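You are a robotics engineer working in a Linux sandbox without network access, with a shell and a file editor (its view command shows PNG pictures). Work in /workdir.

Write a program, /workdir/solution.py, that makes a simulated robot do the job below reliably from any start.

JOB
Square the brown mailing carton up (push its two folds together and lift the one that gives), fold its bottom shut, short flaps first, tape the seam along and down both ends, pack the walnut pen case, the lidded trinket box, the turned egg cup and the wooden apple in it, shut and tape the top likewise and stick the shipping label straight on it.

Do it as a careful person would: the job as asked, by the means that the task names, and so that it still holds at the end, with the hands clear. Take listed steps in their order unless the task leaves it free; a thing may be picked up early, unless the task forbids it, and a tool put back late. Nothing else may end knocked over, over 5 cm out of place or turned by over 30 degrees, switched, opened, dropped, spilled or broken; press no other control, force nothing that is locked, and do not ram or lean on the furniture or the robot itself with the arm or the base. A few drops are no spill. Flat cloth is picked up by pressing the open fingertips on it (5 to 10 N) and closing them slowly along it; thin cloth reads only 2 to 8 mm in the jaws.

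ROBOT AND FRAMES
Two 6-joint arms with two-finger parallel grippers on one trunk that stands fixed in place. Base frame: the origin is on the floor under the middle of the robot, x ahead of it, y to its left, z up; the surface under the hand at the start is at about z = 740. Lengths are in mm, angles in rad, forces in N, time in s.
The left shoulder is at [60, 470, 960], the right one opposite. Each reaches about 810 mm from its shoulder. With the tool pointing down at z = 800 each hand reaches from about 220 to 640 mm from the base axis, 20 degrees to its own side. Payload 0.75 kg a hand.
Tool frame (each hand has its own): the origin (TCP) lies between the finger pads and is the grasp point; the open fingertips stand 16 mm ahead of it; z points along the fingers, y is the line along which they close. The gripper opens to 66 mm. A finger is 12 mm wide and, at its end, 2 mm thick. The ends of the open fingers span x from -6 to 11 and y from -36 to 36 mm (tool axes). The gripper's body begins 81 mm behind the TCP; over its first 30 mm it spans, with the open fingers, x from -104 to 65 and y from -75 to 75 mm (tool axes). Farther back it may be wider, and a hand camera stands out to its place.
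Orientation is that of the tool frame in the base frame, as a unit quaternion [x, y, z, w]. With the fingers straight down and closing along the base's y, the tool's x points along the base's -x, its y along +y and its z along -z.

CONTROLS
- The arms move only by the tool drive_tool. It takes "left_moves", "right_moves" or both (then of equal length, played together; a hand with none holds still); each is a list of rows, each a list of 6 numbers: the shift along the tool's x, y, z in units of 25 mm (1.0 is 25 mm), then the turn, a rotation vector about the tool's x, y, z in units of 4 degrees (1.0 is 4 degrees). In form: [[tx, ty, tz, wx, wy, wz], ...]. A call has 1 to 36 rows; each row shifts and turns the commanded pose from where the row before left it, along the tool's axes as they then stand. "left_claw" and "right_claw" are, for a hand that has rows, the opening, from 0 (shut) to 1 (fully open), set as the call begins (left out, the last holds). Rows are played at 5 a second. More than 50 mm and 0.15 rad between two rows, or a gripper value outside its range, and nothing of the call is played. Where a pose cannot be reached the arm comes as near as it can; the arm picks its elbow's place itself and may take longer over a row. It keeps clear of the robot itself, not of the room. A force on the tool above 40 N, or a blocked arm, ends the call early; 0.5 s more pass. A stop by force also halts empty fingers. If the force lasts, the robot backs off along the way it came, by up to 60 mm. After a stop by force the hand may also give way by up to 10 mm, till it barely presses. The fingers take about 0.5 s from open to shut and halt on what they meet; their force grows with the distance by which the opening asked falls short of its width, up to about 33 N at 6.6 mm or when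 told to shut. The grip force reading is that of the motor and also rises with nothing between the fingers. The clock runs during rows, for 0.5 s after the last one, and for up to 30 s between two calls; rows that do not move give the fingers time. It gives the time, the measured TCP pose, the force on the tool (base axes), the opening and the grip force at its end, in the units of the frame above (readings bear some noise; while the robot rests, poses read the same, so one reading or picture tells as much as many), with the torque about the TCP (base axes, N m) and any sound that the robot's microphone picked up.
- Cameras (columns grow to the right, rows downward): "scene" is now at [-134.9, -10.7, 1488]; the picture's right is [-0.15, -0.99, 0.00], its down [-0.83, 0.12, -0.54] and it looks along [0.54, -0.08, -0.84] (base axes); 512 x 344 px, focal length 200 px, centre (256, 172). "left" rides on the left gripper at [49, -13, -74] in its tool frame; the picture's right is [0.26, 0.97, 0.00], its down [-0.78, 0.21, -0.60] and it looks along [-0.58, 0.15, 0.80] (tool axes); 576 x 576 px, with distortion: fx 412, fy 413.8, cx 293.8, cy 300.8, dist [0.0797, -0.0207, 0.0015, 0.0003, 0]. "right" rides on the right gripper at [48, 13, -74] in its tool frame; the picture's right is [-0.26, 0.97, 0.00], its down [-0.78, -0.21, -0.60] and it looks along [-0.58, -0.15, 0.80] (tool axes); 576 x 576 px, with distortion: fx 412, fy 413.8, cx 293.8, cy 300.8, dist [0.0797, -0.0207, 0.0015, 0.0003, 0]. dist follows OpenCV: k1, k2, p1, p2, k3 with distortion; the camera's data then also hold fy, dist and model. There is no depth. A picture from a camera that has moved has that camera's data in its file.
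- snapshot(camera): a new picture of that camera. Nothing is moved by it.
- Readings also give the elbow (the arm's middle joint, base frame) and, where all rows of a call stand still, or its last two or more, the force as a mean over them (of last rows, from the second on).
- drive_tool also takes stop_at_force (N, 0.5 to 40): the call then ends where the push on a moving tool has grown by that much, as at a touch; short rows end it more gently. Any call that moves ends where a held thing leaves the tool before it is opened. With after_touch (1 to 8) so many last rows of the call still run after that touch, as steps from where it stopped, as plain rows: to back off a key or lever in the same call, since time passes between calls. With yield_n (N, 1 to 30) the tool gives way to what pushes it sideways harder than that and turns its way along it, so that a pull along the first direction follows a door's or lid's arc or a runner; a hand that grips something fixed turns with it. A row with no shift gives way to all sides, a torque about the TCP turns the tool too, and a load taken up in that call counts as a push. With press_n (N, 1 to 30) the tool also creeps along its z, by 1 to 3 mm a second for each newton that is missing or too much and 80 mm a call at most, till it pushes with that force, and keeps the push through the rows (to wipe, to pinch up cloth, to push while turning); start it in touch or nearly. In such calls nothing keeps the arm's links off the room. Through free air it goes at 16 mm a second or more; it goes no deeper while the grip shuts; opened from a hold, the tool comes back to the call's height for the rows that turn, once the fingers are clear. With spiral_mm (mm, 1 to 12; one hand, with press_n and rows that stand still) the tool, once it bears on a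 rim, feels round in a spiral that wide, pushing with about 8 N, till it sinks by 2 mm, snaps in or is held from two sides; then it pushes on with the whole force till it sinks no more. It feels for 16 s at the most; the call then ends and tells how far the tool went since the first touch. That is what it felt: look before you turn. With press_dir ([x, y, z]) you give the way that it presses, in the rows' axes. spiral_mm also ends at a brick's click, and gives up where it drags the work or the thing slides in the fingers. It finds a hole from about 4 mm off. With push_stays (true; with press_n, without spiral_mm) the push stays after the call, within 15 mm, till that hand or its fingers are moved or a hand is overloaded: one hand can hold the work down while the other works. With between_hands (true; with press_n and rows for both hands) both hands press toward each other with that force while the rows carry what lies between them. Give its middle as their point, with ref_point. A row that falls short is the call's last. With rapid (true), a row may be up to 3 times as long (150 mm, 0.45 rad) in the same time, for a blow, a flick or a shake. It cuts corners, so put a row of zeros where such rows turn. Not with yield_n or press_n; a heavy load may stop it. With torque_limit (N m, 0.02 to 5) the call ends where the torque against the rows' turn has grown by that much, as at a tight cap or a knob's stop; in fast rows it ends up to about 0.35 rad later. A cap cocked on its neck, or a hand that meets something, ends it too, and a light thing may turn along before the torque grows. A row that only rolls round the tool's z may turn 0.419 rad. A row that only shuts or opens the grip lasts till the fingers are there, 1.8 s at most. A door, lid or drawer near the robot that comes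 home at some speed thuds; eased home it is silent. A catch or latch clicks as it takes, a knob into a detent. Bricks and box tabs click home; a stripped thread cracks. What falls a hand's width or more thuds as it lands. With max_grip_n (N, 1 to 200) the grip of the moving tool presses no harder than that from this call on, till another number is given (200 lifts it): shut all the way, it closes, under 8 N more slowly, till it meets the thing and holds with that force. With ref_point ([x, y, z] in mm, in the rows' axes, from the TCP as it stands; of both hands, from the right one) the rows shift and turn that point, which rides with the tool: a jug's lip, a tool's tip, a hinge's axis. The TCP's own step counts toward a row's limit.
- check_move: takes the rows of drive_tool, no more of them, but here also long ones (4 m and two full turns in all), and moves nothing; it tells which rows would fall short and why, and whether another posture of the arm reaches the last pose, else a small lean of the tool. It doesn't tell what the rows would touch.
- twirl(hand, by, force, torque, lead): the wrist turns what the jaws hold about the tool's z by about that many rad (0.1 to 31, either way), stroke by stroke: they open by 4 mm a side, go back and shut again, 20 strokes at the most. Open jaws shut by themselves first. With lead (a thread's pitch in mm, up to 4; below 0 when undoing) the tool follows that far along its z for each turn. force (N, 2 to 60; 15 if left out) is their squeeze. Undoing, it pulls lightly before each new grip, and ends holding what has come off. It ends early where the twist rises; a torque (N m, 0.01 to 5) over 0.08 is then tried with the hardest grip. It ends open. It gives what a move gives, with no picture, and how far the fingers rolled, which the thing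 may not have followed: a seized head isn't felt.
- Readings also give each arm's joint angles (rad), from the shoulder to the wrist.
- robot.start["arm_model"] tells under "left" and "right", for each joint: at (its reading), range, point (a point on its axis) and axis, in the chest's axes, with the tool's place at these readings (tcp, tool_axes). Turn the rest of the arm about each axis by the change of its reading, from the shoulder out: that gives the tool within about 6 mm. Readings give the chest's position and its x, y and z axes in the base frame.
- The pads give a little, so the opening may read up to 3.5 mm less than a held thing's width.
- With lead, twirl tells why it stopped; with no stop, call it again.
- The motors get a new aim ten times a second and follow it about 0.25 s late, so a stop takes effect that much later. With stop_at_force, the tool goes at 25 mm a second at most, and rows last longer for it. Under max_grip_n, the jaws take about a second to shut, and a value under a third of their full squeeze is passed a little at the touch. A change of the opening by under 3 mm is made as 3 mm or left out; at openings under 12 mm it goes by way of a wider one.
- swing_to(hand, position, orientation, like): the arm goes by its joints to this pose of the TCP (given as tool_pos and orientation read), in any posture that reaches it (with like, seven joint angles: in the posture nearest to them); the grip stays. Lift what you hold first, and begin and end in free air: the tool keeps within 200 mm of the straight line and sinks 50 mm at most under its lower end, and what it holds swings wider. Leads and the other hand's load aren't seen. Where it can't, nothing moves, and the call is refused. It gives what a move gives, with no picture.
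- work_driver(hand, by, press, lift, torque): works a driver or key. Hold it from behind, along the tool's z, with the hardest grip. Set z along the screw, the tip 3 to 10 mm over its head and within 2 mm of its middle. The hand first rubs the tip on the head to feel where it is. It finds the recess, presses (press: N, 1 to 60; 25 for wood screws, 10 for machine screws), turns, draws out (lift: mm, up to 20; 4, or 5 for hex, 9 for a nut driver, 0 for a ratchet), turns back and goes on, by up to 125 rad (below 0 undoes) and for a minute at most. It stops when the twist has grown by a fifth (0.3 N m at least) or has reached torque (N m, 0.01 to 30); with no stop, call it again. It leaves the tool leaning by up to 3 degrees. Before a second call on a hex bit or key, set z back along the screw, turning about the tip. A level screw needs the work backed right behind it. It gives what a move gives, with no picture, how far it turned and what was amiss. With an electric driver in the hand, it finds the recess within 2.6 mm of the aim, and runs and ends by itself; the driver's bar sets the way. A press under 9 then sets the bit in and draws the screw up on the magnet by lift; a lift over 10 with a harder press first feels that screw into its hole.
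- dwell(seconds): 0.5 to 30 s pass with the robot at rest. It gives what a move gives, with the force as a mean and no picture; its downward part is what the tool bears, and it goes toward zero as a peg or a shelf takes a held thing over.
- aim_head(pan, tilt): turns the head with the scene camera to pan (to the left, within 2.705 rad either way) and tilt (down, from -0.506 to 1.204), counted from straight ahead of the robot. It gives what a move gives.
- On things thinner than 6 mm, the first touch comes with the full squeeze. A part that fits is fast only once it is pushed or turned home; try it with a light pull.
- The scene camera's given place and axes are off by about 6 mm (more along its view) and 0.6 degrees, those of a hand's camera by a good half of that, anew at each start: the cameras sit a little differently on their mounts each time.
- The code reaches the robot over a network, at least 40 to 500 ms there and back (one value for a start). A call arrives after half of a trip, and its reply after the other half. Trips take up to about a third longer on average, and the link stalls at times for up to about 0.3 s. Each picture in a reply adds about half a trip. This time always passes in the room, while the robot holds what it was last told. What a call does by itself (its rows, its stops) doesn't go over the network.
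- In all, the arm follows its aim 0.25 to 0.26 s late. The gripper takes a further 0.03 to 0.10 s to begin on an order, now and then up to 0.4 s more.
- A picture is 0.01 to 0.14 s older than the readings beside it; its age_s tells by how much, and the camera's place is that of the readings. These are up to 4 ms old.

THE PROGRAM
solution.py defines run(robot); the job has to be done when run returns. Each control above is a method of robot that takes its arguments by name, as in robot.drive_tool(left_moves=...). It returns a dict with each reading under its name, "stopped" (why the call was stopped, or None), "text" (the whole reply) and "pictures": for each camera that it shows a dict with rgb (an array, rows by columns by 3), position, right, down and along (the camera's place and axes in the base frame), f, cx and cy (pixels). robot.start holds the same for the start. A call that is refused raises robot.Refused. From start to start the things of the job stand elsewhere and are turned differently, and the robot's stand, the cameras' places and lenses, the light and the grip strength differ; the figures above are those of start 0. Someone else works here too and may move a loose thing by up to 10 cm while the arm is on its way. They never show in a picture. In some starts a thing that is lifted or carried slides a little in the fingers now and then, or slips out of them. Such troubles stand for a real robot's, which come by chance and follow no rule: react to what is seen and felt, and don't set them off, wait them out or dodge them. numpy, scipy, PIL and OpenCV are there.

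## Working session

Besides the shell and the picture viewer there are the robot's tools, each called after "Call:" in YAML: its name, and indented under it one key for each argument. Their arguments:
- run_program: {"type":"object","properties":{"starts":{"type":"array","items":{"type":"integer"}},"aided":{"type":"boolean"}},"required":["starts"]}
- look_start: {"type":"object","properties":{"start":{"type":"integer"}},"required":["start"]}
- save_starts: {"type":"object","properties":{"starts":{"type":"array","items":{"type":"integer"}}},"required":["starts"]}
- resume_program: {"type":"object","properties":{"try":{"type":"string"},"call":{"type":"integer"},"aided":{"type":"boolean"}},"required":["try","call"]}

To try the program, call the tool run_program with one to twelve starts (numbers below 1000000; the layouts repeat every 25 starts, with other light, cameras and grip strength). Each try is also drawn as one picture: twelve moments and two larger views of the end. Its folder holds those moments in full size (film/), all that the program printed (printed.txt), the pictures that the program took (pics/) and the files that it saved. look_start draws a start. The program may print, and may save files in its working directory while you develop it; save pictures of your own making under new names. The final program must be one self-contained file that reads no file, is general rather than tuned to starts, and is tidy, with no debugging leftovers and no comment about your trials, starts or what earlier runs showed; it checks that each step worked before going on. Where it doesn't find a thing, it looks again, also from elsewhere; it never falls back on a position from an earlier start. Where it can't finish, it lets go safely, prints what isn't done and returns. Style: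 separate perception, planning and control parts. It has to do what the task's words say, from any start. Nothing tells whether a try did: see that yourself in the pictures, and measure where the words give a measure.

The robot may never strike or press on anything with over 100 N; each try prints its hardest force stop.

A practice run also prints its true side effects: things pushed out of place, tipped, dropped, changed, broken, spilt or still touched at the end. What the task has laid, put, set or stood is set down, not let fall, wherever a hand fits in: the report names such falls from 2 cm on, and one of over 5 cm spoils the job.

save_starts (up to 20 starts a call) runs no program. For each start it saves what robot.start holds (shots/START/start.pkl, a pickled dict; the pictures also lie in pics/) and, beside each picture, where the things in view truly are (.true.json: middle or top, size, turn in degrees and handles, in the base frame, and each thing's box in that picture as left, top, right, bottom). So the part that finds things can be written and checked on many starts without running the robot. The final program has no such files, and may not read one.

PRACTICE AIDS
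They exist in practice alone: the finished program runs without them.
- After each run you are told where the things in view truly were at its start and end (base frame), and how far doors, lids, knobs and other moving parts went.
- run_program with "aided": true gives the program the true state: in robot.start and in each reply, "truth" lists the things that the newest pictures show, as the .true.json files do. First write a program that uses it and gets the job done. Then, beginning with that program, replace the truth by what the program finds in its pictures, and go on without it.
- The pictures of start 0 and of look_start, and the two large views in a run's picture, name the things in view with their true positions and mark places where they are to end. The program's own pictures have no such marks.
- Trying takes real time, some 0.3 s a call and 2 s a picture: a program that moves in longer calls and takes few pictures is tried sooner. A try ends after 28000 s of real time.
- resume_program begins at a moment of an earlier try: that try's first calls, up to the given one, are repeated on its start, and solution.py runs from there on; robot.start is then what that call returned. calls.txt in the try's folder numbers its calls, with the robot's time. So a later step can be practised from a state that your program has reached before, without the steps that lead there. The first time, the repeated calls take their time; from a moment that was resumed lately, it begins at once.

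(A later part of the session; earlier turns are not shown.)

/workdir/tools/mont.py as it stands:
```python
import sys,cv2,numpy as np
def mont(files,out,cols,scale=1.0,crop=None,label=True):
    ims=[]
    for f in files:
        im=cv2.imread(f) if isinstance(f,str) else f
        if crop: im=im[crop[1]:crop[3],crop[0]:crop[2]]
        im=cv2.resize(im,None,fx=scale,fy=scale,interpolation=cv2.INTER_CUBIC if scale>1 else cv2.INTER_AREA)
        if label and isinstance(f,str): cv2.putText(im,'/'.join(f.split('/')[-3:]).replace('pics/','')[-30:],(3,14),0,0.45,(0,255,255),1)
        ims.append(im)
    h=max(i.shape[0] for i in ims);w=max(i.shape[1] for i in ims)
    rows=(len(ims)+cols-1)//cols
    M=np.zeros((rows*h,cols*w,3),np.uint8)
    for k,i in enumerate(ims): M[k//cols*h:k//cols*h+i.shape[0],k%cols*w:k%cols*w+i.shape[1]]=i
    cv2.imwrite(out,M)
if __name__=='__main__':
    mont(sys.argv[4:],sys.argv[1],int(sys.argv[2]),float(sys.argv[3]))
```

View /workdir/tmp/m.png

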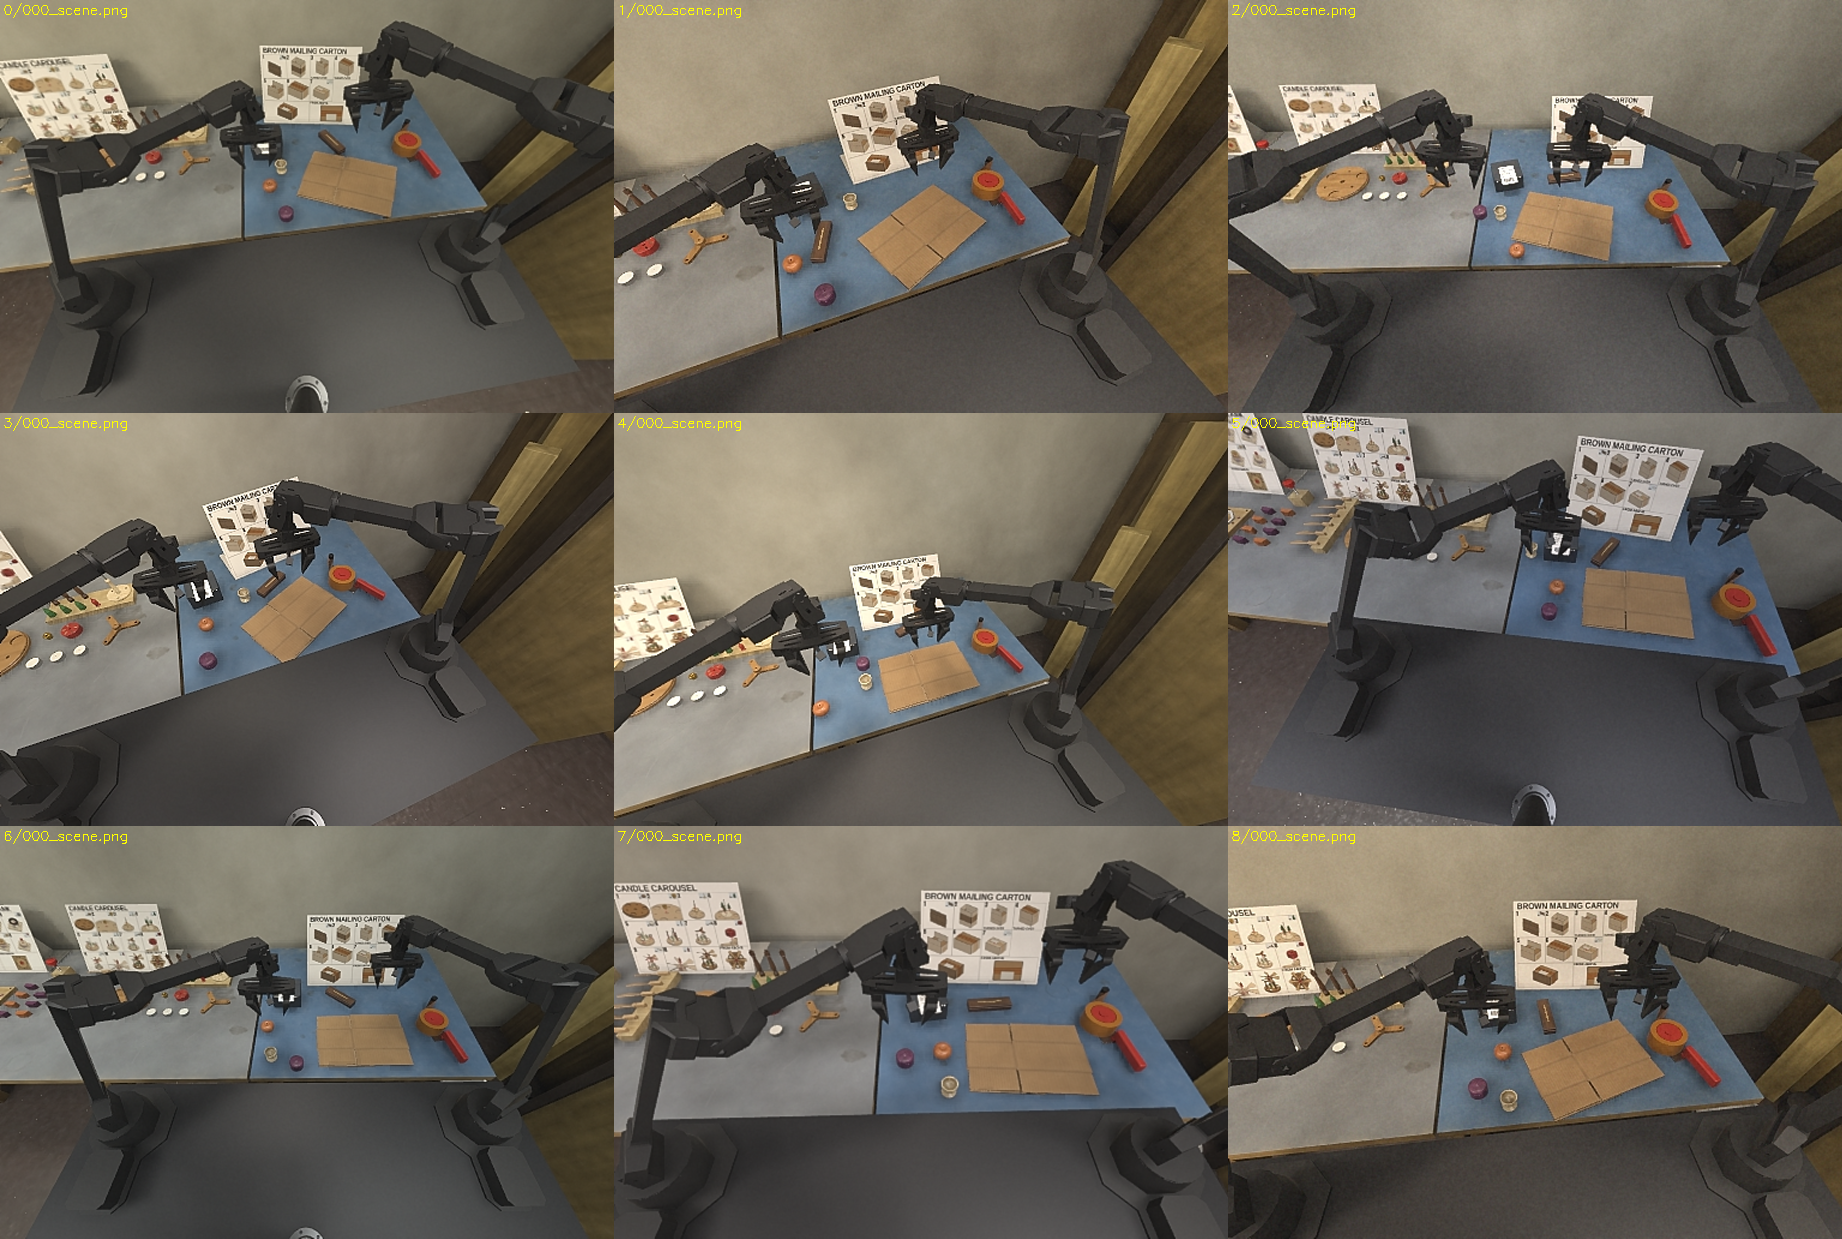

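```bash
cd /workdir; python3 tools/mont.py tmp/m.png 4 0.8 shots/{1,4,5,6,10,11,13,19,21,22,23,2}/pics/000_right.png
for s in 1 4 ; do cat shots/$s/pics/000_right.true.json | python3 -c "
import json,sys
for t in json.load(sys.stdin)['things']: print(t)
"; done;  cat shots/4/pics/000_scene.true.json | python3 -c "
import json,sys
for t in json.load(sys.stdin)['things']: print(t)
"; pip list 2>/dev/null
```

```text
{'name': 'brown mailing carton', 'centre': [393.0, -180.0, 742.0], 'size': [210.0, 101.0, 4.0], 'yaw': -66.0, 'tilt': 0, 'foot_top_z': [740.0, 743.0]}
{'name': 'walnut pen case', 'centre': [486.0, 65.0, 753.0], 'size': [144.0, 40.0, 26.0], 'yaw': -18.0, 'tilt': 0, 'foot_top_z': [740.0, 766.0]}
{'name': 'brown mailing carton inside', 'top': [352.0, -198.0, 813.0], 'size': [198.0, 128.0], 'yaw': -66.0}
{'name': 'lidded trinket box', 'centre': [303.0, 81.0, 761.0], 'size': [52.0, 52.0, 43.0], 'yaw': -113.0, 'tilt': 0, 'foot_top_z': [740.0, 783.0]}
{'name': 'turned egg cup', 'centre': [611.0, -51.0, 761.0], 'size': [44.0, 44.0, 42.0], 'yaw': 85.0, 'tilt': 0, 'foot_top_z': [740.0, 782.0]}
{'name': 'wooden apple', 'centre': [428.0, 153.0, 760.0], 'size': [54.0, 54.0, 41.0], 'yaw': -6.0, 'tilt': 0, 'foot_top_z': [740.0, 781.0]}
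{'name': 'shipping label', 'centre': [649.0, 86.0, 815.0], 'size': [60.0, 100.0, 0.0], 'yaw': -80.0, 'tilt': 0, 'foot_top_z': [814.0, 816.0]}
{'name': 'brown mailing carton back wall', 'centre': [450.0, -308.0, 751.0], 'moves': 'turns', 'axis': [-0.91, -0.41, 0.0], 'pivot': [493.0, -404.0, 749.0], 'now': 178.0, 'shut_open': [90.0, 0.0], 'box': [84, -5, 410, 244]}
{'name': 'brown mailing carton back top flap', 'centre': [529.0, -273.0, 751.0], 'handles': [[554.0, -262.0, 751.0]], 'moves': 'turns', 'axis': [-0.41, 0.91, 0.0], 'pivot': [496.0, -287.0, 751.0], 'now': 0.0, 'shut_open': [90.0, 0.0], 'box': [190, 81, 448, 294]}
{'name': 'brown mailing carton back bottom flap', 'centre': [371.0, -343.0, 751.0], 'handles': [[360.0, -385.0, 751.0]], 'moves': 'turns', 'axis': [0.41, -0.91, 0.0], 'pivot': [404.0, -329.0, 751.0], 'now': 0.0, 'shut_open': [90.0, 0.0], 'box': [-7, -7, 235, 145]}
{'name': 'brown mailing carton left wall', 'centre': [379.0, -148.0, 748.0], 'moves': 'turns', 'axis': [-0.91, -0.41, 0.0], 'pivot': [407.0, -212.0, 749.0], 'now': 2.0, 'shut_open': [90.0, 0.0], 'box': [365, -5, 500, 73]}
{'name': 'brown mailing carton front top flap', 'centre': [472.0, -145.0, 742.0], 'handles': [[497.0, -134.0, 742.0]], 'moves': 'turns', 'axis': [0.41, -0.91, 0.0], 'pivot': [439.0, -160.0, 742.0], 'now': 0.0, 'shut_open': [90.0, 0.0], 'box': [402, 59, 600, 162]}
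{'name': 'brown mailing carton front bottom flap', 'centre': [314.0, -215.0, 742.0], 'handles': [[276.0, -195.0, 742.0]], 'moves': 'turns', 'axis': [-0.41, 0.91, 0.0], 'pivot': [347.0, -201.0, 742.0], 'now': 0.0, 'shut_open': [90.0, 0.0]}
{'name': 'brown mailing carton left top flap', 'centre': [454.0, -115.0, 748.0], 'handles': [[479.0, -103.0, 748.0]], 'moves': 'turns', 'axis': [-0.41, 0.91, -0.03], 'pivot': [422.0, -129.0, 748.0], 'now': 0.0, 'shut_open': [90.0, 0.0], 'box': [406, -8, 602, 158]}
{'name': 'brown mailing carton left bottom flap', 'centre': [304.0, -181.0, 748.0], 'handles': [[288.0, -213.0, 749.0]], 'moves': 'turns', 'axis': [0.41, -0.91, 0.03], 'pivot': [336.0, -167.0, 748.0], 'now': 0.0, 'shut_open': [90.0, 0.0]}
{'name': 'red tape gun', 'centre': [477.0, -533.0, 769.0], 'size': [307.0, 125.0, 58.0], 'yaw': -2.0, 'tilt': 0, 'foot_top_z': [740.0, 798.0], 'handles': [[383.0, -547.0, 769.0]], 'box': [-9, 156, 94, 325]}
{'name': 'brown mailing carton', 'centre': [405.0, -150.0, 742.0], 'size': [210.0, 101.0, 4.0], 'yaw': -90.0, 'tilt': 0, 'foot_top_z': [740.0, 743.0], 'box': [318, 46, 538, 158]}
{'name': 'walnut pen case', 'centre': [667.0, -227.0, 753.0], 'size': [144.0, 40.0, 26.0], 'yaw': -71.0, 'tilt': 0, 'foot_top_z': [740.0, 766.0], 'box': [273, 343, 407, 427]}
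{'name': 'brown mailing carton inside', 'top': [360.0, -150.0, 813.0], 'size': [198.0, 128.0], 'yaw': -90.0}
{'name': 'lidded trinket box', 'centre': [514.0, 12.0, 761.0], 'size': [52.0, 52.0, 43.0], 'yaw': -66.0, 'tilt': 0, 'foot_top_z': [740.0, 783.0]}
{'name': 'turned egg cup', 'centre': [420.0, 12.0, 761.0], 'size': [44.0, 44.0, 42.0], 'yaw': 89.0, 'tilt': 0, 'foot_top_z': [740.0, 782.0]}
{'name': 'wooden apple', 'centre': [360.0, 170.0, 760.0], 'size': [54.0, 54.0, 41.0], 'yaw': -154.0, 'tilt': 0, 'foot_top_z': [740.0, 781.0]}
{'name': 'shipping label', 'centre': [598.0, 80.0, 815.0], 'size': [60.0, 100.0, 0.0], 'yaw': -90.0, 'tilt': 0, 'foot_top_z': [814.0, 816.0]}
{'name': 'brown mailing carton front bottom flap', 'centre': [319.0, -150.0, 742.0], 'handles': [[291.0, -116.0, 742.0]], 'moves': 'turns', 'axis': [0.0, 1.0, 0.0], 'pivot': [354.0, -150.0, 742.0], 'now': 0.0, 'shut_open': [90.0, 0.0], 'box': [305, -1, 324, 52]}
{'name': 'brown mailing carton back bottom flap', 'centre': [319.0, -290.0, 751.0], 'handles': [[291.0, -324.0, 751.0]], 'moves': 'turns', 'axis': [0.0, -1.0, 0.0], 'pivot': [354.0, -290.0, 751.0], 'now': 0.0, 'shut_open': [90.0, 0.0], 'box': [-14, -8, 315, 137]}
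{'name': 'brown mailing carton back wall', 'centre': [405.0, -290.0, 751.0], 'moves': 'turns', 'axis': [-1.0, 0.0, 0.0], 'pivot': [405.0, -395.0, 749.0], 'now': 178.0, 'shut_open': [90.0, 0.0], 'box': [12, 46, 347, 260]}
{'name': 'brown mailing carton left bottom flap', 'centre': [323.0, -115.0, 748.0], 'handles': [[295.0, -137.0, 749.0]], 'moves': 'turns', 'axis': [0.0, -1.0, 0.03], 'pivot': [358.0, -115.0, 748.0], 'now': 0.0, 'shut_open': [90.0, 0.0], 'box': [315, -6, 539, 60]}
{'name': 'brown mailing carton left wall', 'centre': [405.0, -115.0, 748.0], 'moves': 'turns', 'axis': [-1.0, 0.0, 0.0], 'pivot': [405.0, -185.0, 749.0], 'now': 2.0, 'shut_open': [90.0, 0.0], 'box': [320, -7, 560, 200]}
{'name': 'brown mailing carton front top flap', 'centre': [491.0, -150.0, 742.0], 'handles': [[519.0, -150.0, 742.0]], 'moves': 'turns', 'axis': [0.0, -1.0, 0.0], 'pivot': [456.0, -150.0, 742.0], 'now': 0.0, 'shut_open': [90.0, 0.0], 'box': [341, 199, 359, 272]}
{'name': 'brown mailing carton back top flap', 'centre': [491.0, -290.0, 751.0], 'handles': [[518.0, -290.0, 751.0]], 'moves': 'turns', 'axis': [0.0, 1.0, 0.0], 'pivot': [456.0, -290.0, 751.0], 'now': 0.0, 'shut_open': [90.0, 0.0], 'box': [100, 204, 354, 315]}
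{'name': 'brown mailing carton left top flap', 'centre': [487.0, -115.0, 748.0], 'handles': [[515.0, -115.0, 748.0]], 'moves': 'turns', 'axis': [0.0, 1.0, -0.03], 'pivot': [452.0, -115.0, 748.0], 'now': 0.0, 'shut_open': [90.0, 0.0], 'box': [347, 152, 532, 272]}
{'name': 'red tape gun', 'centre': [434.0, -526.0, 769.0], 'size': [307.0, 125.0, 58.0], 'yaw': 10.0, 'tilt': 0, 'foot_top_z': [740.0, 798.0], 'handles': [[345.0, -559.0, 769.0]], 'box': [-8, 248, 52, 334]}
{'name': 'brown mailing carton', 'centre': [405.0, -150.0, 742.0], 'size': [210.0, 101.0, 4.0], 'yaw': -90.0, 'tilt': 0, 'foot_top_z': [740.0, 743.0]}
{'name': 'walnut pen case', 'centre': [667.0, -227.0, 753.0], 'size': [144.0, 40.0, 26.0], 'yaw': -71.0, 'tilt': 0, 'foot_top_z': [740.0, 766.0], 'box': [234, 174, 259, 187]}
{'name': 'brown mailing carton inside', 'top': [360.0, -150.0, 813.0], 'size': [198.0, 128.0], 'yaw': -90.0}
{'name': 'lidded trinket box', 'centre': [514.0, 12.0, 761.0], 'size': [52.0, 52.0, 43.0], 'yaw': -66.0, 'tilt': 0, 'foot_top_z': [740.0, 783.0], 'box': [202, 203, 213, 215]}
{'name': 'turned egg cup', 'centre': [420.0, 12.0, 761.0], 'size': [44.0, 44.0, 42.0], 'yaw': 89.0, 'tilt': 0, 'foot_top_z': [740.0, 782.0], 'box': [204, 217, 215, 231]}
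{'name': 'wooden apple', 'centre': [360.0, 170.0, 760.0], 'size': [54.0, 54.0, 41.0], 'yaw': -154.0, 'tilt': 0, 'foot_top_z': [740.0, 781.0], 'box': [166, 239, 180, 253]}
{'name': 'shipping label', 'centre': [598.0, 80.0, 815.0], 'size': [60.0, 100.0, 0.0], 'yaw': -90.0, 'tilt': 0, 'foot_top_z': [814.0, 816.0], 'box': [183, 189, 197, 201]}
{'name': 'brown mailing carton front bottom flap', 'centre': [319.0, -150.0, 742.0], 'handles': [[291.0, -116.0, 742.0]], 'moves': 'turns', 'axis': [0.0, 1.0, 0.0], 'pivot': [354.0, -150.0, 742.0], 'now': 0.0, 'shut_open': [90.0, 0.0], 'box': [230, 227, 276, 250]}
{'name': 'brown mailing carton back bottom flap', 'centre': [319.0, -290.0, 751.0], 'handles': [[291.0, -324.0, 751.0]], 'moves': 'turns', 'axis': [0.0, -1.0, 0.0], 'pivot': [354.0, -290.0, 751.0], 'now': 0.0, 'shut_open': [90.0, 0.0], 'box': [257, 215, 305, 240]}
{'name': 'brown mailing carton back wall', 'centre': [405.0, -290.0, 751.0], 'moves': 'turns', 'axis': [-1.0, 0.0, 0.0], 'pivot': [405.0, -395.0, 749.0], 'now': 178.0, 'shut_open': [90.0, 0.0], 'box': [250, 199, 299, 227]}
{'name': 'brown mailing carton left bottom flap', 'centre': [323.0, -115.0, 748.0], 'handles': [[295.0, -137.0, 749.0]], 'moves': 'turns', 'axis': [0.0, -1.0, 0.03], 'pivot': [358.0, -115.0, 748.0], 'now': 0.0, 'shut_open': [90.0, 0.0], 'box': [226, 226, 261, 249]}
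{'name': 'brown mailing carton left wall', 'centre': [405.0, -115.0, 748.0], 'moves': 'turns', 'axis': [-1.0, 0.0, 0.0], 'pivot': [405.0, -185.0, 749.0], 'now': 2.0, 'shut_open': [90.0, 0.0], 'box': [222, 210, 256, 235]}
{'name': 'brown mailing carton front top flap', 'centre': [491.0, -150.0, 742.0], 'handles': [[519.0, -150.0, 742.0]], 'moves': 'turns', 'axis': [0.0, -1.0, 0.0], 'pivot': [456.0, -150.0, 742.0], 'now': 0.0, 'shut_open': [90.0, 0.0]}
{'name': 'brown mailing carton back top flap', 'centre': [491.0, -290.0, 751.0], 'handles': [[518.0, -290.0, 751.0]], 'moves': 'turns', 'axis': [0.0, 1.0, 0.0], 'pivot': [456.0, -290.0, 751.0], 'now': 0.0, 'shut_open': [90.0, 0.0], 'box': [247, 190, 288, 209]}
{'name': 'brown mailing carton left top flap', 'centre': [487.0, -115.0, 748.0], 'handles': [[515.0, -115.0, 748.0]], 'moves': 'turns', 'axis': [0.0, 1.0, -0.03], 'pivot': [452.0, -115.0, 748.0], 'now': 0.0, 'shut_open': [90.0, 0.0], 'box': [220, 199, 250, 217]}
{'name': 'red tape gun', 'centre': [434.0, -526.0, 769.0], 'size': [307.0, 125.0, 58.0], 'yaw': 10.0, 'tilt': 0, 'foot_top_z': [740.0, 798.0], 'handles': [[345.0, -559.0, 769.0]], 'box': [298, 170, 342, 217]}
```

View /workdir/tmp/m.png

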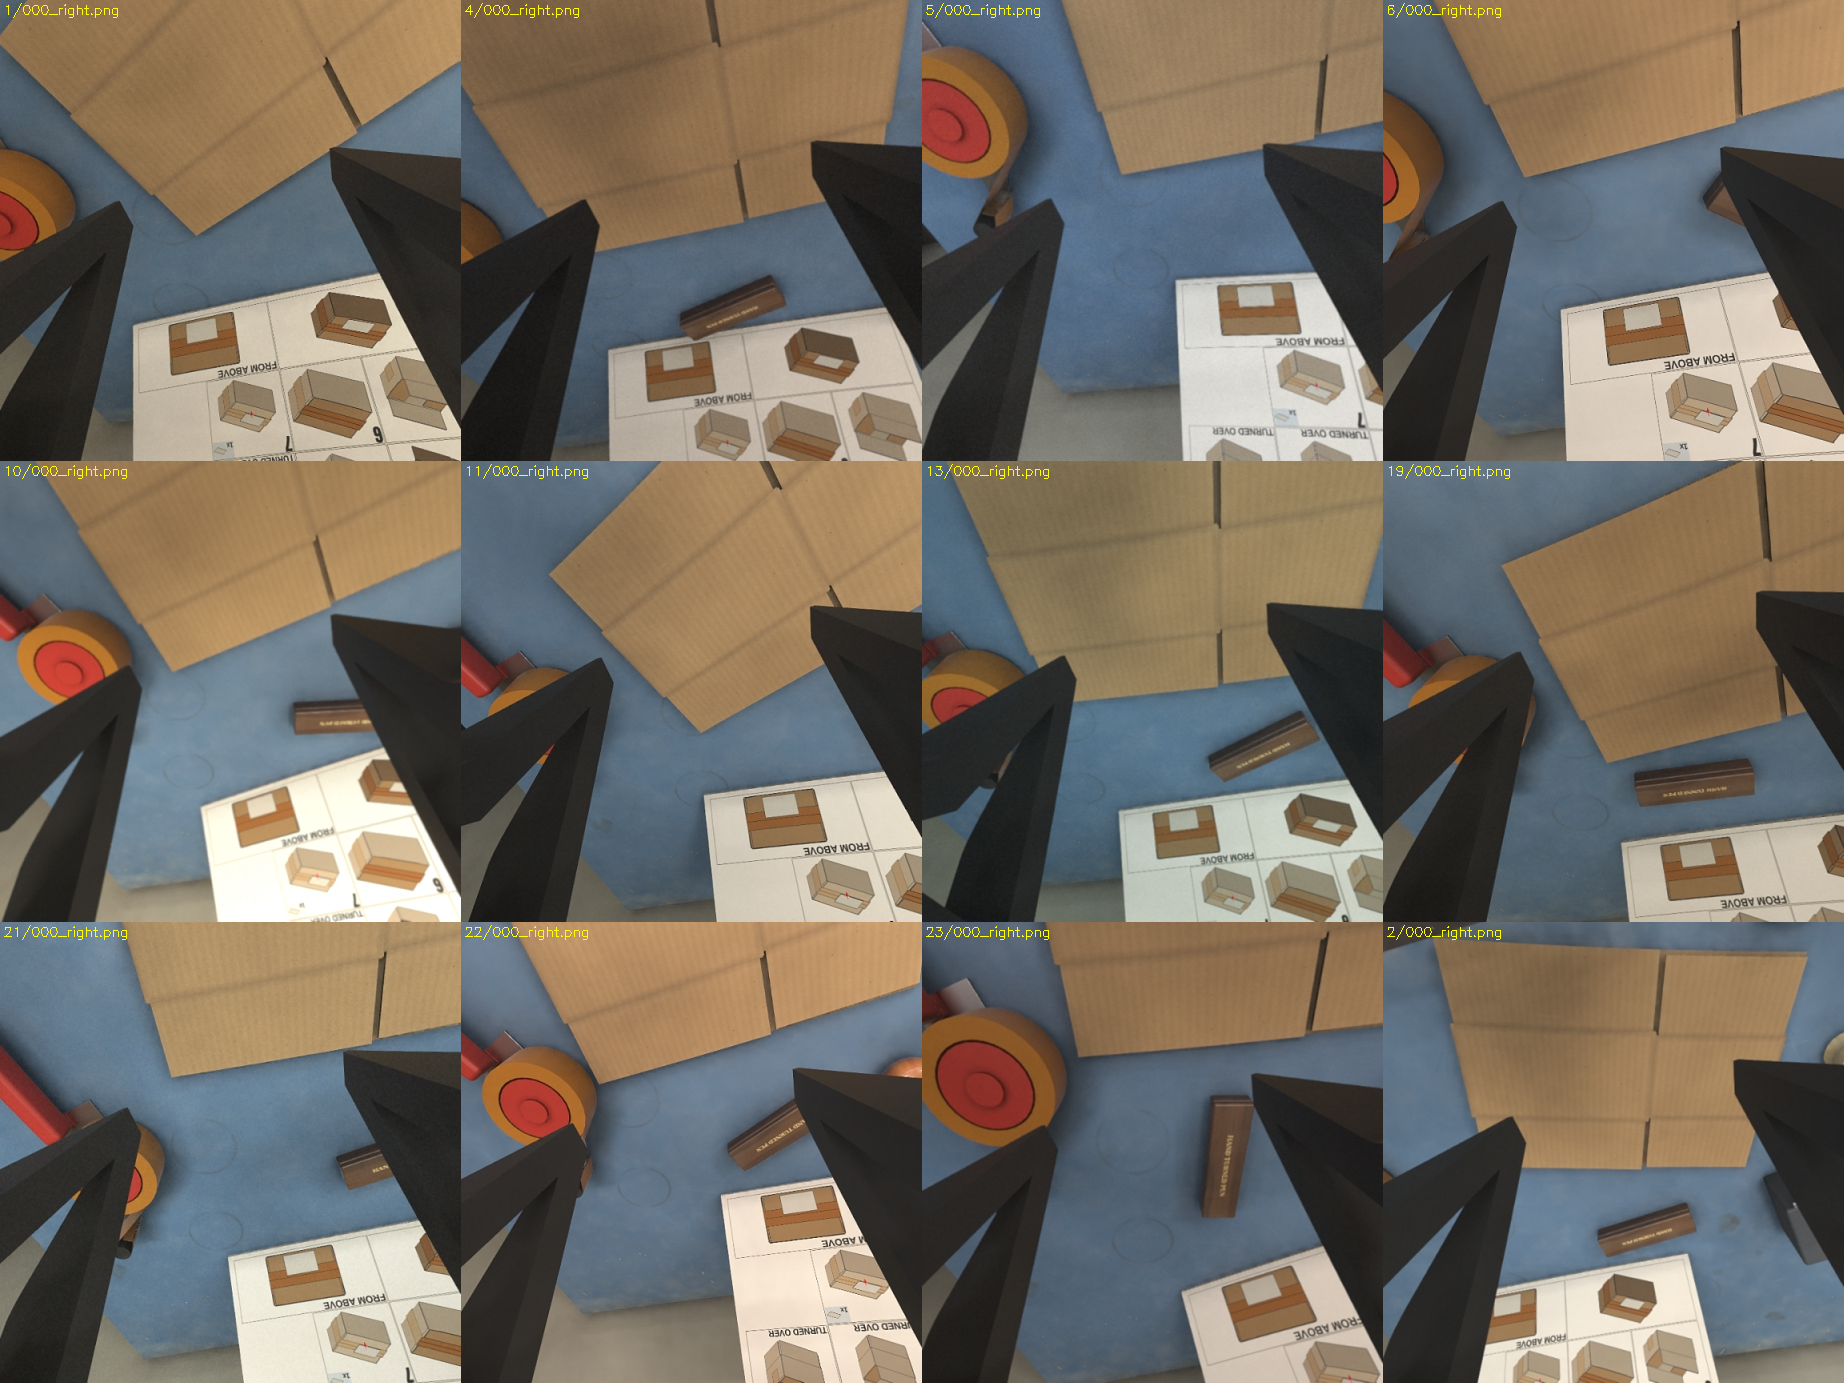

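```bash
cd /workdir; mkdir -p ex; cat > ex/lib0.py <<'E'
import numpy as np, json, pickle, time
from scipy.spatial.transform import Rotation as Rot
import cv2
np.set_printoptions(precision=1, suppress=True, linewidth=200)
def unit(v):
    v=np.asarray(v,float); return v/np.linalg.norm(v)
def frame(z,x):
    z=unit(z); x=np.asarray(x,float); x=unit(x-z*(x@z)); return np.column_stack([x,np.cross(z,x),z])
CAM={'left':(np.array([49,-13,-74.]),np.array([[.26,.97,0],[-.78,.21,-.6],[-.58,.15,.8]]).T),
     'right':(np.array([48,13,-74.]),np.array([[-.26,.97,0],[-.78,-.21,-.6],[-.58,-.15,.8]]).T)}
class R0:
    def __init__(s,robot):
        s.r=robot; s.last=robot.start; s.cmd={h:s.pose(h) for h in('left','right')}; s.log=[]
    def pose(s,h,rep=None):
        rep=rep or s.last
        return np.array(rep[h+'_tool_pos'],float),Rot.from_quat(rep[h+'_orientation']).as_matrix()
    def rows(s,h,way,step=25,n=None):
        p,R=s.cmd[h]; out=[]
        for (p1,R1) in way:
            p1=np.asarray(p1,float)
            rv=Rot.from_matrix(R.T@R1).as_rotvec()
            k=n or max(1,int(np.ceil(max(np.linalg.norm(p1-p)/step,np.linalg.norm(rv)/0.12))))
            d=(p1-p)/k; dR=Rot.from_rotvec(rv/k).as_matrix()
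            for i in range(k):
                out.append(list(R.T@d/25)+list(np.degrees(rv/k)/4)); p=p+d; R=R@dR
        return [[float(v) for v in r] for r in out],(p,R)
    def go(s,h,p,R=None,step=35,claw=None,quiet=False,**kw):
        if R is None: R=s.cmd[h][1]
        rows,end=s.rows(h,[(p,R)],step)
        for i in range(0,len(rows),36):
            a={h+'_moves':rows[i:i+36]}
            if claw is not None: a[h+'_claw']=claw
            s.last=s.r.drive_tool(**a,**kw)
            if s.last['stopped']: print('STOP',s.last['stopped']); break
        s.cmd[h]=end
        if not quiet: s.rep(h)
        return s.last
    def rep(s,h):
        p,R=s.pose(h); e=s.cmd[h]
        print(h,'t',s.last['time'],'at',p,'err',p-e[0],np.degrees(Rot.from_matrix(R@e[1].T).as_rotvec()),'F',s.last[h+'_force'],'gap',s.last[h+'_finger_gap'],'q',s.last[h+'_joint angles'])
    def snap(s,c):
        r=s.r.snapshot(camera=c); s.log.append(r); return r
    def look(s,h,eye,at,up):
        cp,cR=CAM[h]
        z=unit(np.array(at,float)-eye); d=-np.array(up,float); d=unit(d-z*(d@z)); C=np.column_stack([np.cross(d,z),d,z])
        U,_,V=np.linalg.svd(C@cR.T); R=U@V
        return np.array(eye,float)-R@cp,R
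DOWN=frame([0,0,-1],[-1,0,0])
def Rz(d): return Rot.from_euler('z',d,degrees=True).as_matrix()
def Ry(d): return Rot.from_euler('y',d,degrees=True).as_matrix()
def Rx(d): return Rot.from_euler('x',d,degrees=True).as_matrix()
E
cat > ex/e1.py <<'E'
def run(robot):
    import os
    print(os.getcwd(), os.listdir('.'))
    print([k for k in dir(robot) if not k.startswith('_')])
    A=R0(robot)
    r=A.go('right',[450,-200,1000],DOWN)
    print(r['text']); print(r.keys(), r['pictures'].keys())
    A.go('right',[450,-200,1000],DOWN)
    A.go('right',[500,-200,1000],Ry(-30)@DOWN); r=A.snap('right'); print(r['text'])
    A.go('right',[600,-200,980],Ry(-35)@DOWN); A.snap('right')
    A.go('right',[600,-130,980],Ry(-35)@DOWN); A.snap('right')
    A.go('right',[600,-270,980],Ry(-35)@DOWN); A.snap('right')
    A.go('right',[450,-500,1000],Ry(20)@DOWN); A.snap('right')
    A.go('right',[450,-520,900],Ry(20)@DOWN); A.snap('right')
    A.go('right',[520,-500,870],Ry(20)@DOWN); A.snap('right')
    A.go('right',[380,-500,870],Ry(20)@DOWN); A.snap('right')
    A.go('right',[480,-500,880],Rz(-70)@DOWN); A.snap('right')
    A.go('right',[480,-430,810],Rz(-70)@DOWN); A.snap('right')
    A.go('right',[480,-500,880],DOWN)
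    A.go('right',[500,-560,880],Rz(90)@DOWN); A.snap('right')
    A.go('right',[500,-630,820],Rz(90)@DOWN); A.snap('right')
    A.go('right',[500,-630,900],Rz(90)@DOWN)
    A.go('left',[500,80,900],DOWN); A.snap('left')
    A.go('left',[500,80,850],Rz(-20)@DOWN); A.snap('left')
    A.go('left',[580,200,880],Rz(-90)@DOWN); A.snap('left')
    A.go('left',[580,200,800],Rz(-90)@Ry(-20)@DOWN); A.snap('left')
    A.snap('scene')
    pickle.dump(A.log,open('log.pkl','wb'))
E
cat ex/lib0.py ex/e1.py > solution.py
```

```text
(no output)
```

Call:
run_program:
  starts: [4]
  aided: true

```text
start 4: the program ran to its end; ended at 43 s after 37 calls; force stops 0; side effects: none; picture: runs/004_start4/film.png
truly, at the start (base frame, mm): brown mailing carton middle [405.0, -150.0, 742.0], turned -90.0 degrees; walnut pen case middle [667.0, -227.0, 753.0], turned -71.0 degrees; brown mailing carton inside top [360.0, -150.0, 813.0], turned -90.0 degrees; lidded trinket box middle [514.0, 12.0, 761.0], turned -66.0 degrees; turned egg cup middle [420.0, 12.0, 761.0], turned 89.0 degrees; wooden apple middle [360.0, 170.0, 760.0], turned -154.0 degrees; shipping label middle [598.0, 80.0, 815.0], turned -90.0 degrees; brown mailing carton front bottom flap middle [319.0, -150.0, 742.0], turned to 0.0 degrees (shut 90.0, open 0.0); brown mailing carton back bottom flap middle [319.0, -290.0, 751.0], turned to 0.0 degrees (shut 90.0, open 0.0); brown mailing carton back wall middle [405.0, -290.0, 751.0], turned to 178.0 degrees (shut 90.0, open 0.0); brown mailing carton left bottom flap middle [323.0, -115.0, 748.0], turned to 0.0 degrees (shut 90.0, open 0.0); brown mailing carton left wall middle [405.0, -115.0, 748.0], turned to 2.0 degrees (shut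 90.0, open 0.0); brown mailing carton front top flap middle [491.0, -150.0, 742.0], turned to 0.0 degrees (shut 90.0, open 0.0); brown mailing carton back top flap middle [491.0, -290.0, 751.0], turned to 0.0 degrees (shut 90.0, open 0.0); brown mailing carton left top flap middle [487.0, -115.0, 748.0], turned to 0.0 degrees (shut 90.0, open 0.0); red tape gun middle [434.0, -526.0, 769.0], turned 10.0 degrees
truly, at the end (base frame, mm): walnut pen case middle [667.0, -227.0, 753.0], turned -71.0 degrees; brown mailing carton inside top [360.0, -150.0, 813.0], turned -90.0 degrees; lidded trinket box middle [514.0, 12.0, 761.0], turned -66.0 degrees; turned egg cup middle [420.0, 12.0, 761.0], turned 89.0 degrees; wooden apple middle [360.0, 170.0, 760.0], turned -154.0 degrees; shipping label middle [598.0, 80.0, 815.0], turned -90.0 degrees; label feeder middle [631.0, 80.0, 777.0], turned -90.0 degrees; red tape gun middle [434.0, -526.0, 769.0], turned 10.0 degrees; three-armed yoke middle [615.0, 399.0, 751.0], turned 180.0 degrees; carousel turntable middle [775.0, 410.0, 820.0], turned -90.0 degrees; brown mailing carton left top flap middle [487.0, -115.0, 748.0], turned to 0.0 degrees (shut 90.0, open 0.0); brown mailing carton right top flap middle [487.0, -325.0, 744.0], turned to -0.0 degrees (shut 90.0, open 0.0); brown mailing carton right wall middle [405.0, -325.0, 744.0], turned to 2.0 degrees (shut 90.0, open 0.0); brown mailing carton left wall middle [405.0, -115.0, 748.0], turned to 2.0 degrees (shut 90.0, open 0.0); brown mailing carton front top flap middle [491.0, -150.0, 742.0], turned to 0.0 degrees (shut 90.0, open 0.0); brown mailing carton back top flap middle [491.0, -290.0, 751.0], turned to 0.0 degrees (shut 90.0, open 0.0)
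truly, parts that move: brown mailing carton front bottom flap turns from 90 (shut) to 0 (open) degrees: 0 at the start, 0 to 0 on the way, 0 at the end; brown mailing carton back bottom flap turns from 90 (shut) to 0 (open) degrees: 0 at the start, 0 to 0 on the way, 0 at the end; brown mailing carton back wall turns from 90 (shut) to 0 (open) degrees: 178 at the start, 178 to 178 on the way, 178 at the end; brown mailing carton left bottom flap turns from 90 (shut) to 0 (open) degrees: 0 at the start, 0 to 0 on the way, 0 at the end; brown mailing carton left wall turns from 90 (shut) to 0 (open) degrees: 2 at the start, 2 to 2 on the way, 2 at the end; brown mailing carton front top flap turns from 90 (shut) to 0 (open) degrees: 0 at the start, 0 to 0 on the way, 0 at the end; brown mailing carton back top flap turns from 90 (shut) to 0 (open) degrees: 0 at the start, 0 to 0 on the way, 0 at the end; brown mailing carton left top flap turns from 90 (shut) to 0 (open) degrees: 0 at the start, 0 to 0 on the way, 0 at the end
-0.384, 0.942, 0.716]
right t 7.3 at [ 597.2 -127.9  981.3] err [-2.8  2.1  1.3] [0.1 0.3 0.5] F [-5.4, -3.3, -0.4] gap 66.1 q [0.677, 0.726, 0.0, 0.843, -0.403, 1.11, 0.763]
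right t 9.3 at [ 602.3 -270.5  969.6] err [  2.3  -0.5 -10.4] [-0.4  1.2 -0.4] F [5.0, 2.4, -0.4] gap 66.1 q [0.436, 0.449, 0.0, 1.354, -0.335, 0.826, 0.604]
right t 12.0 at [ 448.9 -499.3  998.9] err [-1.1  0.7 -1.1] [ 0.9 -0.2 -0.4] F [-4.3, 0.2, -1.7] gap 66.1 q [-0.072, 0.354, 0.0, 1.33, -0.007, 1.805, -0.068]
right t 13.8 at [ 452.  -515.7  902.5] err [2.  4.3 2.5] [ 0.9 -0.4 -0.3] F [1.0, 0.2, 0.4] gap 66.1 q [-0.105, 0.45, 0.0, 1.51, -0.021, 1.525, -0.101]
right t 15.6 at [ 518.4 -497.9  868.6] err [-1.6  2.1 -1.4] [ 0.7  0.  -0. ] F [-4.8, 0.7, 0.3] gap 66.1 q [-0.058, 0.716, 0.0, 1.164, -0.009, 1.613, -0.059]
right t 17.5 at [ 381.9 -495.1  865.4] err [ 1.9  4.9 -4.6] [ 0.8  0.7 -0.1] F [2.9, -0.6, -0.4] gap 66.1 q [-0.072, 0.314, 0.0, 1.878, -0.01, 1.312, -0.068]
right t 20.9 at [ 476.8 -496.7  880.2] err [-3.2  3.3  0.2] [0.9 0.5 0.1] F [-3.7, 0.2, 0.9] gap 66.1 q [-0.072, 0.339, 0.0, 1.73, 0.017, 1.082, 1.138]
right t 22.7 at [ 481.2 -427.2  812.9] err [1.2 2.8 2.9] [ 0.8 -0.3  0.2] F [1.2, 0.3, 0.8] gap 66.1 q [0.094, 0.469, 0.0, 1.78, 0.017, 0.887, 1.302]
right t 26.0 at [ 476.5 -495.2  869.6] err [ -3.5   4.8 -10.4] [ 0.6  1.3 -0.3] F [0.6, 0.4, -1.6] gap 66.1 q [-0.065, 0.363, 0.0, 1.731, 0.01, 1.072, -0.065]
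right t 29.6 at [ 498.8 -554.5  879.7] err [-1.2  5.5 -0.3] [ 0.6 -0.1 -0. ] F [-3.9, 1.5, -0.3] gap 66.1 q [-0.195, 0.421, 0.0, 1.599, 0.012, 1.122, -1.772]
right t 31.3 at [ 497.  -625.3  818.8] err [-3.   4.7 -1.2] [ 0.6  0.3 -0.1] F [-3.6, 1.3, 0.5] gap 66.1 q [-0.346, 0.574, 0.0, 1.564, 0.01, 1.012, -1.922]
right t 33.1 at [ 497.8 -625.6  885.7] err [ -2.2   4.4 -14.3] [1.1 1.3 0. ] F [-0.6, -1.0, -1.5] gap 66.1 q [-0.346, 0.483, 0.0, 1.471, 0.01, 1.215, -1.923]
left t 35.6 at [499.1  79.4 899.2] err [-0.9 -0.6 -0.8] [-0.   0.5  0.2] F [-2.3, 3.2, -0.3] gap 66.1 q [0.724, 1.093, 0.0, 0.297, 0.005, 1.758, 0.728]
left t 37.4 at [498.4  80.2 836.8] err [ -1.6   0.2 -13.2] [0.7 1.3 0.3] F [7.3, -5.5, -0.5] gap 66.1 q [0.724, 1.07, 0.0, 0.552, 0.005, 1.543, 0.38]
left t 40.7 at [579.1 199.7 880.2] err [-0.9 -0.3  0.2] [-0.4  0.6  0.6] F [-7.8, 4.0, -0.9] gap 66.1 q [0.476, 1.016, 0.0, 0.513, 0.009, 1.616, -1.082]
left t 42.5 at [577.  199.8 789.4] err [ -3.   -0.2 -10.6] [0.6 1.2 0.1] F [6.1, -1.0, -1.7] gap 66.1 q [0.374, 0.955, 0.0, 0.981, 0.358, 1.124, -1.335]
```

```bash
cd /workdir; ls runs/004_start4 runs/004_start4/*/; head -c 5000 runs/004_start4/printed.txt; head -5 runs/004_start4/calls.txt
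```

```text
runs/004_start4:
calls.txt
film
film.png
log.pkl
pics
printed.txt
solution.py

runs/004_start4/film/:
00_0s.png
01_6s.png
02_12s.png
03_12s.png
04_17s.png
05_23s.png
06_30s.png
07_36s.png
08_41s.png
09_41s.png
10_43s.png
11_43s.png

runs/004_start4/pics/:
000_left.json
000_left.png
000_right.json
000_right.png
000_scene.json
000_scene.png
004_right.json
004_right.png
007_right.json
007_right.png
009_right.json
009_right.png
011_right.json
011_right.png
014_right.json
014_right.png
016_right.json
016_right.png
018_right.json
018_right.png
021_right.json
021_right.png
023_right.json
023_right.png
026_right.json
026_right.png
030_right.json
030_right.png
032_right.json
032_right.png
036_left.json
036_left.png
038_left.json
038_left.png
041_left.json
041_left.png
043_left.json
043_left.png
044_scene.json
044_scene.png
/workdir/runs/004_start4 ['.link', 'solution.py', 'printed.txt', 'pics']
['Refused', 'start']
right t 1.3 at [ 450.2 -199.2 1002.1] err [0.2 0.8 2.1] [-0.1  0.  -0.2] F [-3.6, -2.6, -0.3] gap 66.1 q [0.607, 0.415, 0.0, 1.185, 0.0, 1.543, 0.611]
time: 1.3
left_tool_pos: [275.8, 86.4, 1068.8]
left_orientation: [0.002, 1.0, 0.006, -0.003]
left_force: [0.1, -2.1, 1.4]
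left_ft_torque: [0.07, 0.04, 0.0]
left_finger_gap: 66.1
left_finger_force: 0.0
left_joint angles: [1.058, 0.3, 0.0, 1.14, 0.0, 1.717, 1.054]
left_elbow: [131.1, 342.9, 1228.9]
right_tool_pos: [450.2, -199.2, 1002.1]
right_orientation: [0.002, 1.0, -0.001, 0.0]
right_force: [-3.6, -2.6, -0.3]
right_ft_torque: [0.08, -0.03, 0.01]
right_finger_gap: 66.1
right_finger_force: 0.1
right_joint angles: [0.607, 0.415, 0.0, 1.185, 0.0, 1.543, 0.611]
right_elbow: [203.9, -370.0, 1210.1]
right joints allow a turn about the tool's z of: [2.443, -3.665]
chest position: [-0.1, -0.1, 960.0]
chest axes: [[1.0, 0.0, 0.0], [0.0, 1.0, 0.0], [0.0, 0.0, 1.0]]
head pan, tilt: [-0.305, 0.707]
dict_keys(['stopped', 'text', 'time', 'left_tool_pos', 'left_orientation', 'left_force', 'left_ft_torque', 'left_finger_gap', 'left_finger_force', 'left_joint angles', 'left_elbow', 'right_tool_pos', 'right_orientation', 'right_force', 'right_ft_torque', 'right_finger_gap', 'right_finger_force', 'right_joint angles', 'right_elbow', "right joints allow a turn about the tool's z of", 'chest position', 'chest axes', 'head pan, tilt', 'truth', 'pictures']) dict_keys([])
right t 2.2 at [ 450.6 -198.9 1002.6] err [0.6 1.1 2.6] [-0.1 -0.  -0.2] F [-3.8, -2.2, -2.1] gap 66.1 q [0.607, 0.417, 0.0, 1.18, 0.0, 1.546, 0.611]
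right t 4.0 at [ 500.8 -200.1  991.3] err [ 0.8 -0.1 -8.7] [-0.3  1.3 -0.3] F [3.6, 2.4, 0.3] gap 66.1 q [0.667, 0.3, 0.0, 1.48, -0.368, 0.991, 0.815]
taken
right t 5.8 at [ 597.8 -202.   981.3] err [-2.2 -2.   1.3] [ 0.   0.4 -0.1] F [-4.3, -1.8, -0.8] gap 66.1 q [0.564, 0.539, 0.0, 1.169, -0.384, 0.942, 0.716]
right t 7.3 at [ 597.2 -127.9  981.3] err [-2.8  2.1  1.3] [0.1 0.3 0.5] F [-5.4, -3.3, -0.4] gap 66.1 q [0.677, 0.726, 0.0, 0.843, -0.403, 1.11, 0.763]
right t 9.3 at [ 602.3 -270.5  969.6] err [  2.3  -0.5 -10.4] [-0.4  1.2 -0.4] F [5.0, 2.4, -0.4] gap 66.1 q [0.436, 0.449, 0.0, 1.354, -0.335, 0.826, 0.604]
right t 12.0 at [ 448.9 -499.3  998.9] err [-1.1  0.7 -1.1] [ 0.9 -0.2 -0.4] F [-4.3, 0.2, -1.7] gap 66.1 q [-0.072, 0.354, 0.0, 1.33, -0.007, 1.805, -0.068]
right t 13.8 at [ 452.  -515.7  902.5] err [2.  4.3 2.5] [ 0.9 -0.4 -0.3] F [1.0, 0.2, 0.4] gap 66.1 q [-0.105, 0.45, 0.0, 1.51, -0.021, 1.525, -0.101]
right t 15.6 at [ 518.4 -497.9  868.6] err [-1.6  2.1 -1.4] [ 0.7  0.  -0. ] F [-4.8, 0.7, 0.3] gap 66.1 q [-0.058, 0.716, 0.0, 1.164, -0.009, 1.613, -0.059]
right t 17.5 at [ 381.9 -495.1  865.4] err [ 1.9  4.9 -4.6] [ 0.8  0.7 -0.1] F [2.9, -0.6, -0.4] gap 66.1 q [-0.072, 0.314, 0.0, 1.878, -0.01, 1.312, -0.068]
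right t 20.9 at [ 476.8 -496.7  880.2] err [-3.2  3.3  0.2] [0.9 0.5 0.1] F [-3.7, 0.2, 0.9] gap 66.1 q [-0.072, 0.339, 0.0, 1.73, 0.017, 1.082, 1.138]
right t 22.7 at [ 481.2 -427.2  812.9] err [1.2 2.8 2.9] [ 0.8 -0.3  0.2] F [1.2, 0.3, 0.8] gap 66.1 q [0.094, 0.469, 0.0, 1.78, 0.017, 0.887, 1.302]
right t 26.0 at [ 476.5 -495.2  869.6] err [ -3.5   4.8 -10.4] [ 0.6  1.3 -0.3] F [0.6, 0.4, -1.6] gap 66.1 q [-0.065, 0.363, 0.0, 1.731, 0.01, 1.072, -0.065]
right t 29.6 at [ 498.8 -554.5  879.7] err [-1.2  5.5 -0.3] [ 0.6 -0.1 -0. ] F [-3.9, 1.5, -0.3] gap 66.1 q [-0.195, 0.421, 0.0, 1.599, 0.012, 1.122, -1.772]
right t 31.3 at [ 497.  -625.3  818.8] err [-3.   4.7 -1.2] [ 0.6  0.3 -0.1] F [-3.6, 1.3, 0.5] gap 66.1 q [-0.346, 0.574, 0.0, 1.564, 0.01, 1.012, -1.922]
right t 33.1 at [ 497.8 -625.6  885.7] err [ -2.2   4.4 -14.3] [1.1 1.3 0. ] F [-0.6, -1.0, -1.5] gap 66.1 q [-0.346, 0.483, 0.0, 1.471, 0.01, 1.215, -1.923]
left t 35.6 at [499.1  79.4 899.2] err [-0.9 -0.6 -0.8] [-0.   0.5  0.2] F [-2.3, 3.2, -0.3] gap 66.1 q [0.724, 1.093, 0.0, 0.297, 0.005, 1.758, 0.728]
left t 37.4 at [498.4  80.2 836.8] err [ -1.6   0.2 -13.2] [0.7 1.3 0.3] F [7.3, -5.5, -0.5] gap 66.1 q [0.724, 1.07, 0.0, 0.552, 0.005, 1.543, 0.38]
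left t 40.7 at [579.1 199.7 880.2] err [-0.9 -0.3  0.2] [-0.4  0.6  0.6] F [-7.8, 4.0, -0.9] gap 66.1 q [0.476, 1.016, 0.0, 0.513, 0.009, 1.616, -1.082]
left t 42.5 at [577.  199.8 789.4] err [ -3.   -0.2 -10.6] [0.6 1.2 0.1] F [6.1, -1.0, -1.7] gap 66.1 q [0.374, 0.955, 0.0, 0.981, 0.358, 1.124, -1.335]
1 1.3 s drive_tool
2 2.2 s drive_tool
3 4.0 s drive_tool
4 4.3 s snapshot
5 5.8 s drive_tool
```

```bash
cd /workdir; P=runs/004_start4/pics; python3 - <<'E'
import cv2,numpy as np
P='runs/004_start4/pics/'
ims=[cv2.resize(cv2.rotate(cv2.imread(P+f'{n:03d}_right.png'),cv2.ROTATE_180),None,fx=1.5,fy=1.5,interpolation=cv2.INTER_CUBIC) for n in (4,7,9,11)]
cv2.imwrite('tmp/m.png',np.vstack([np.hstack(ims[:2]),np.hstack(ims[2:])]))
E
python3 tools/mont.py tmp/m2.png 3 1.0 $P/0{14,16,18,21,23,26,30,32}_right.png;python3 tools/mont.py tmp/m3.png 2 1.2 $P/0{36,38,41,43}_left.png
```

```text
(no output)
```

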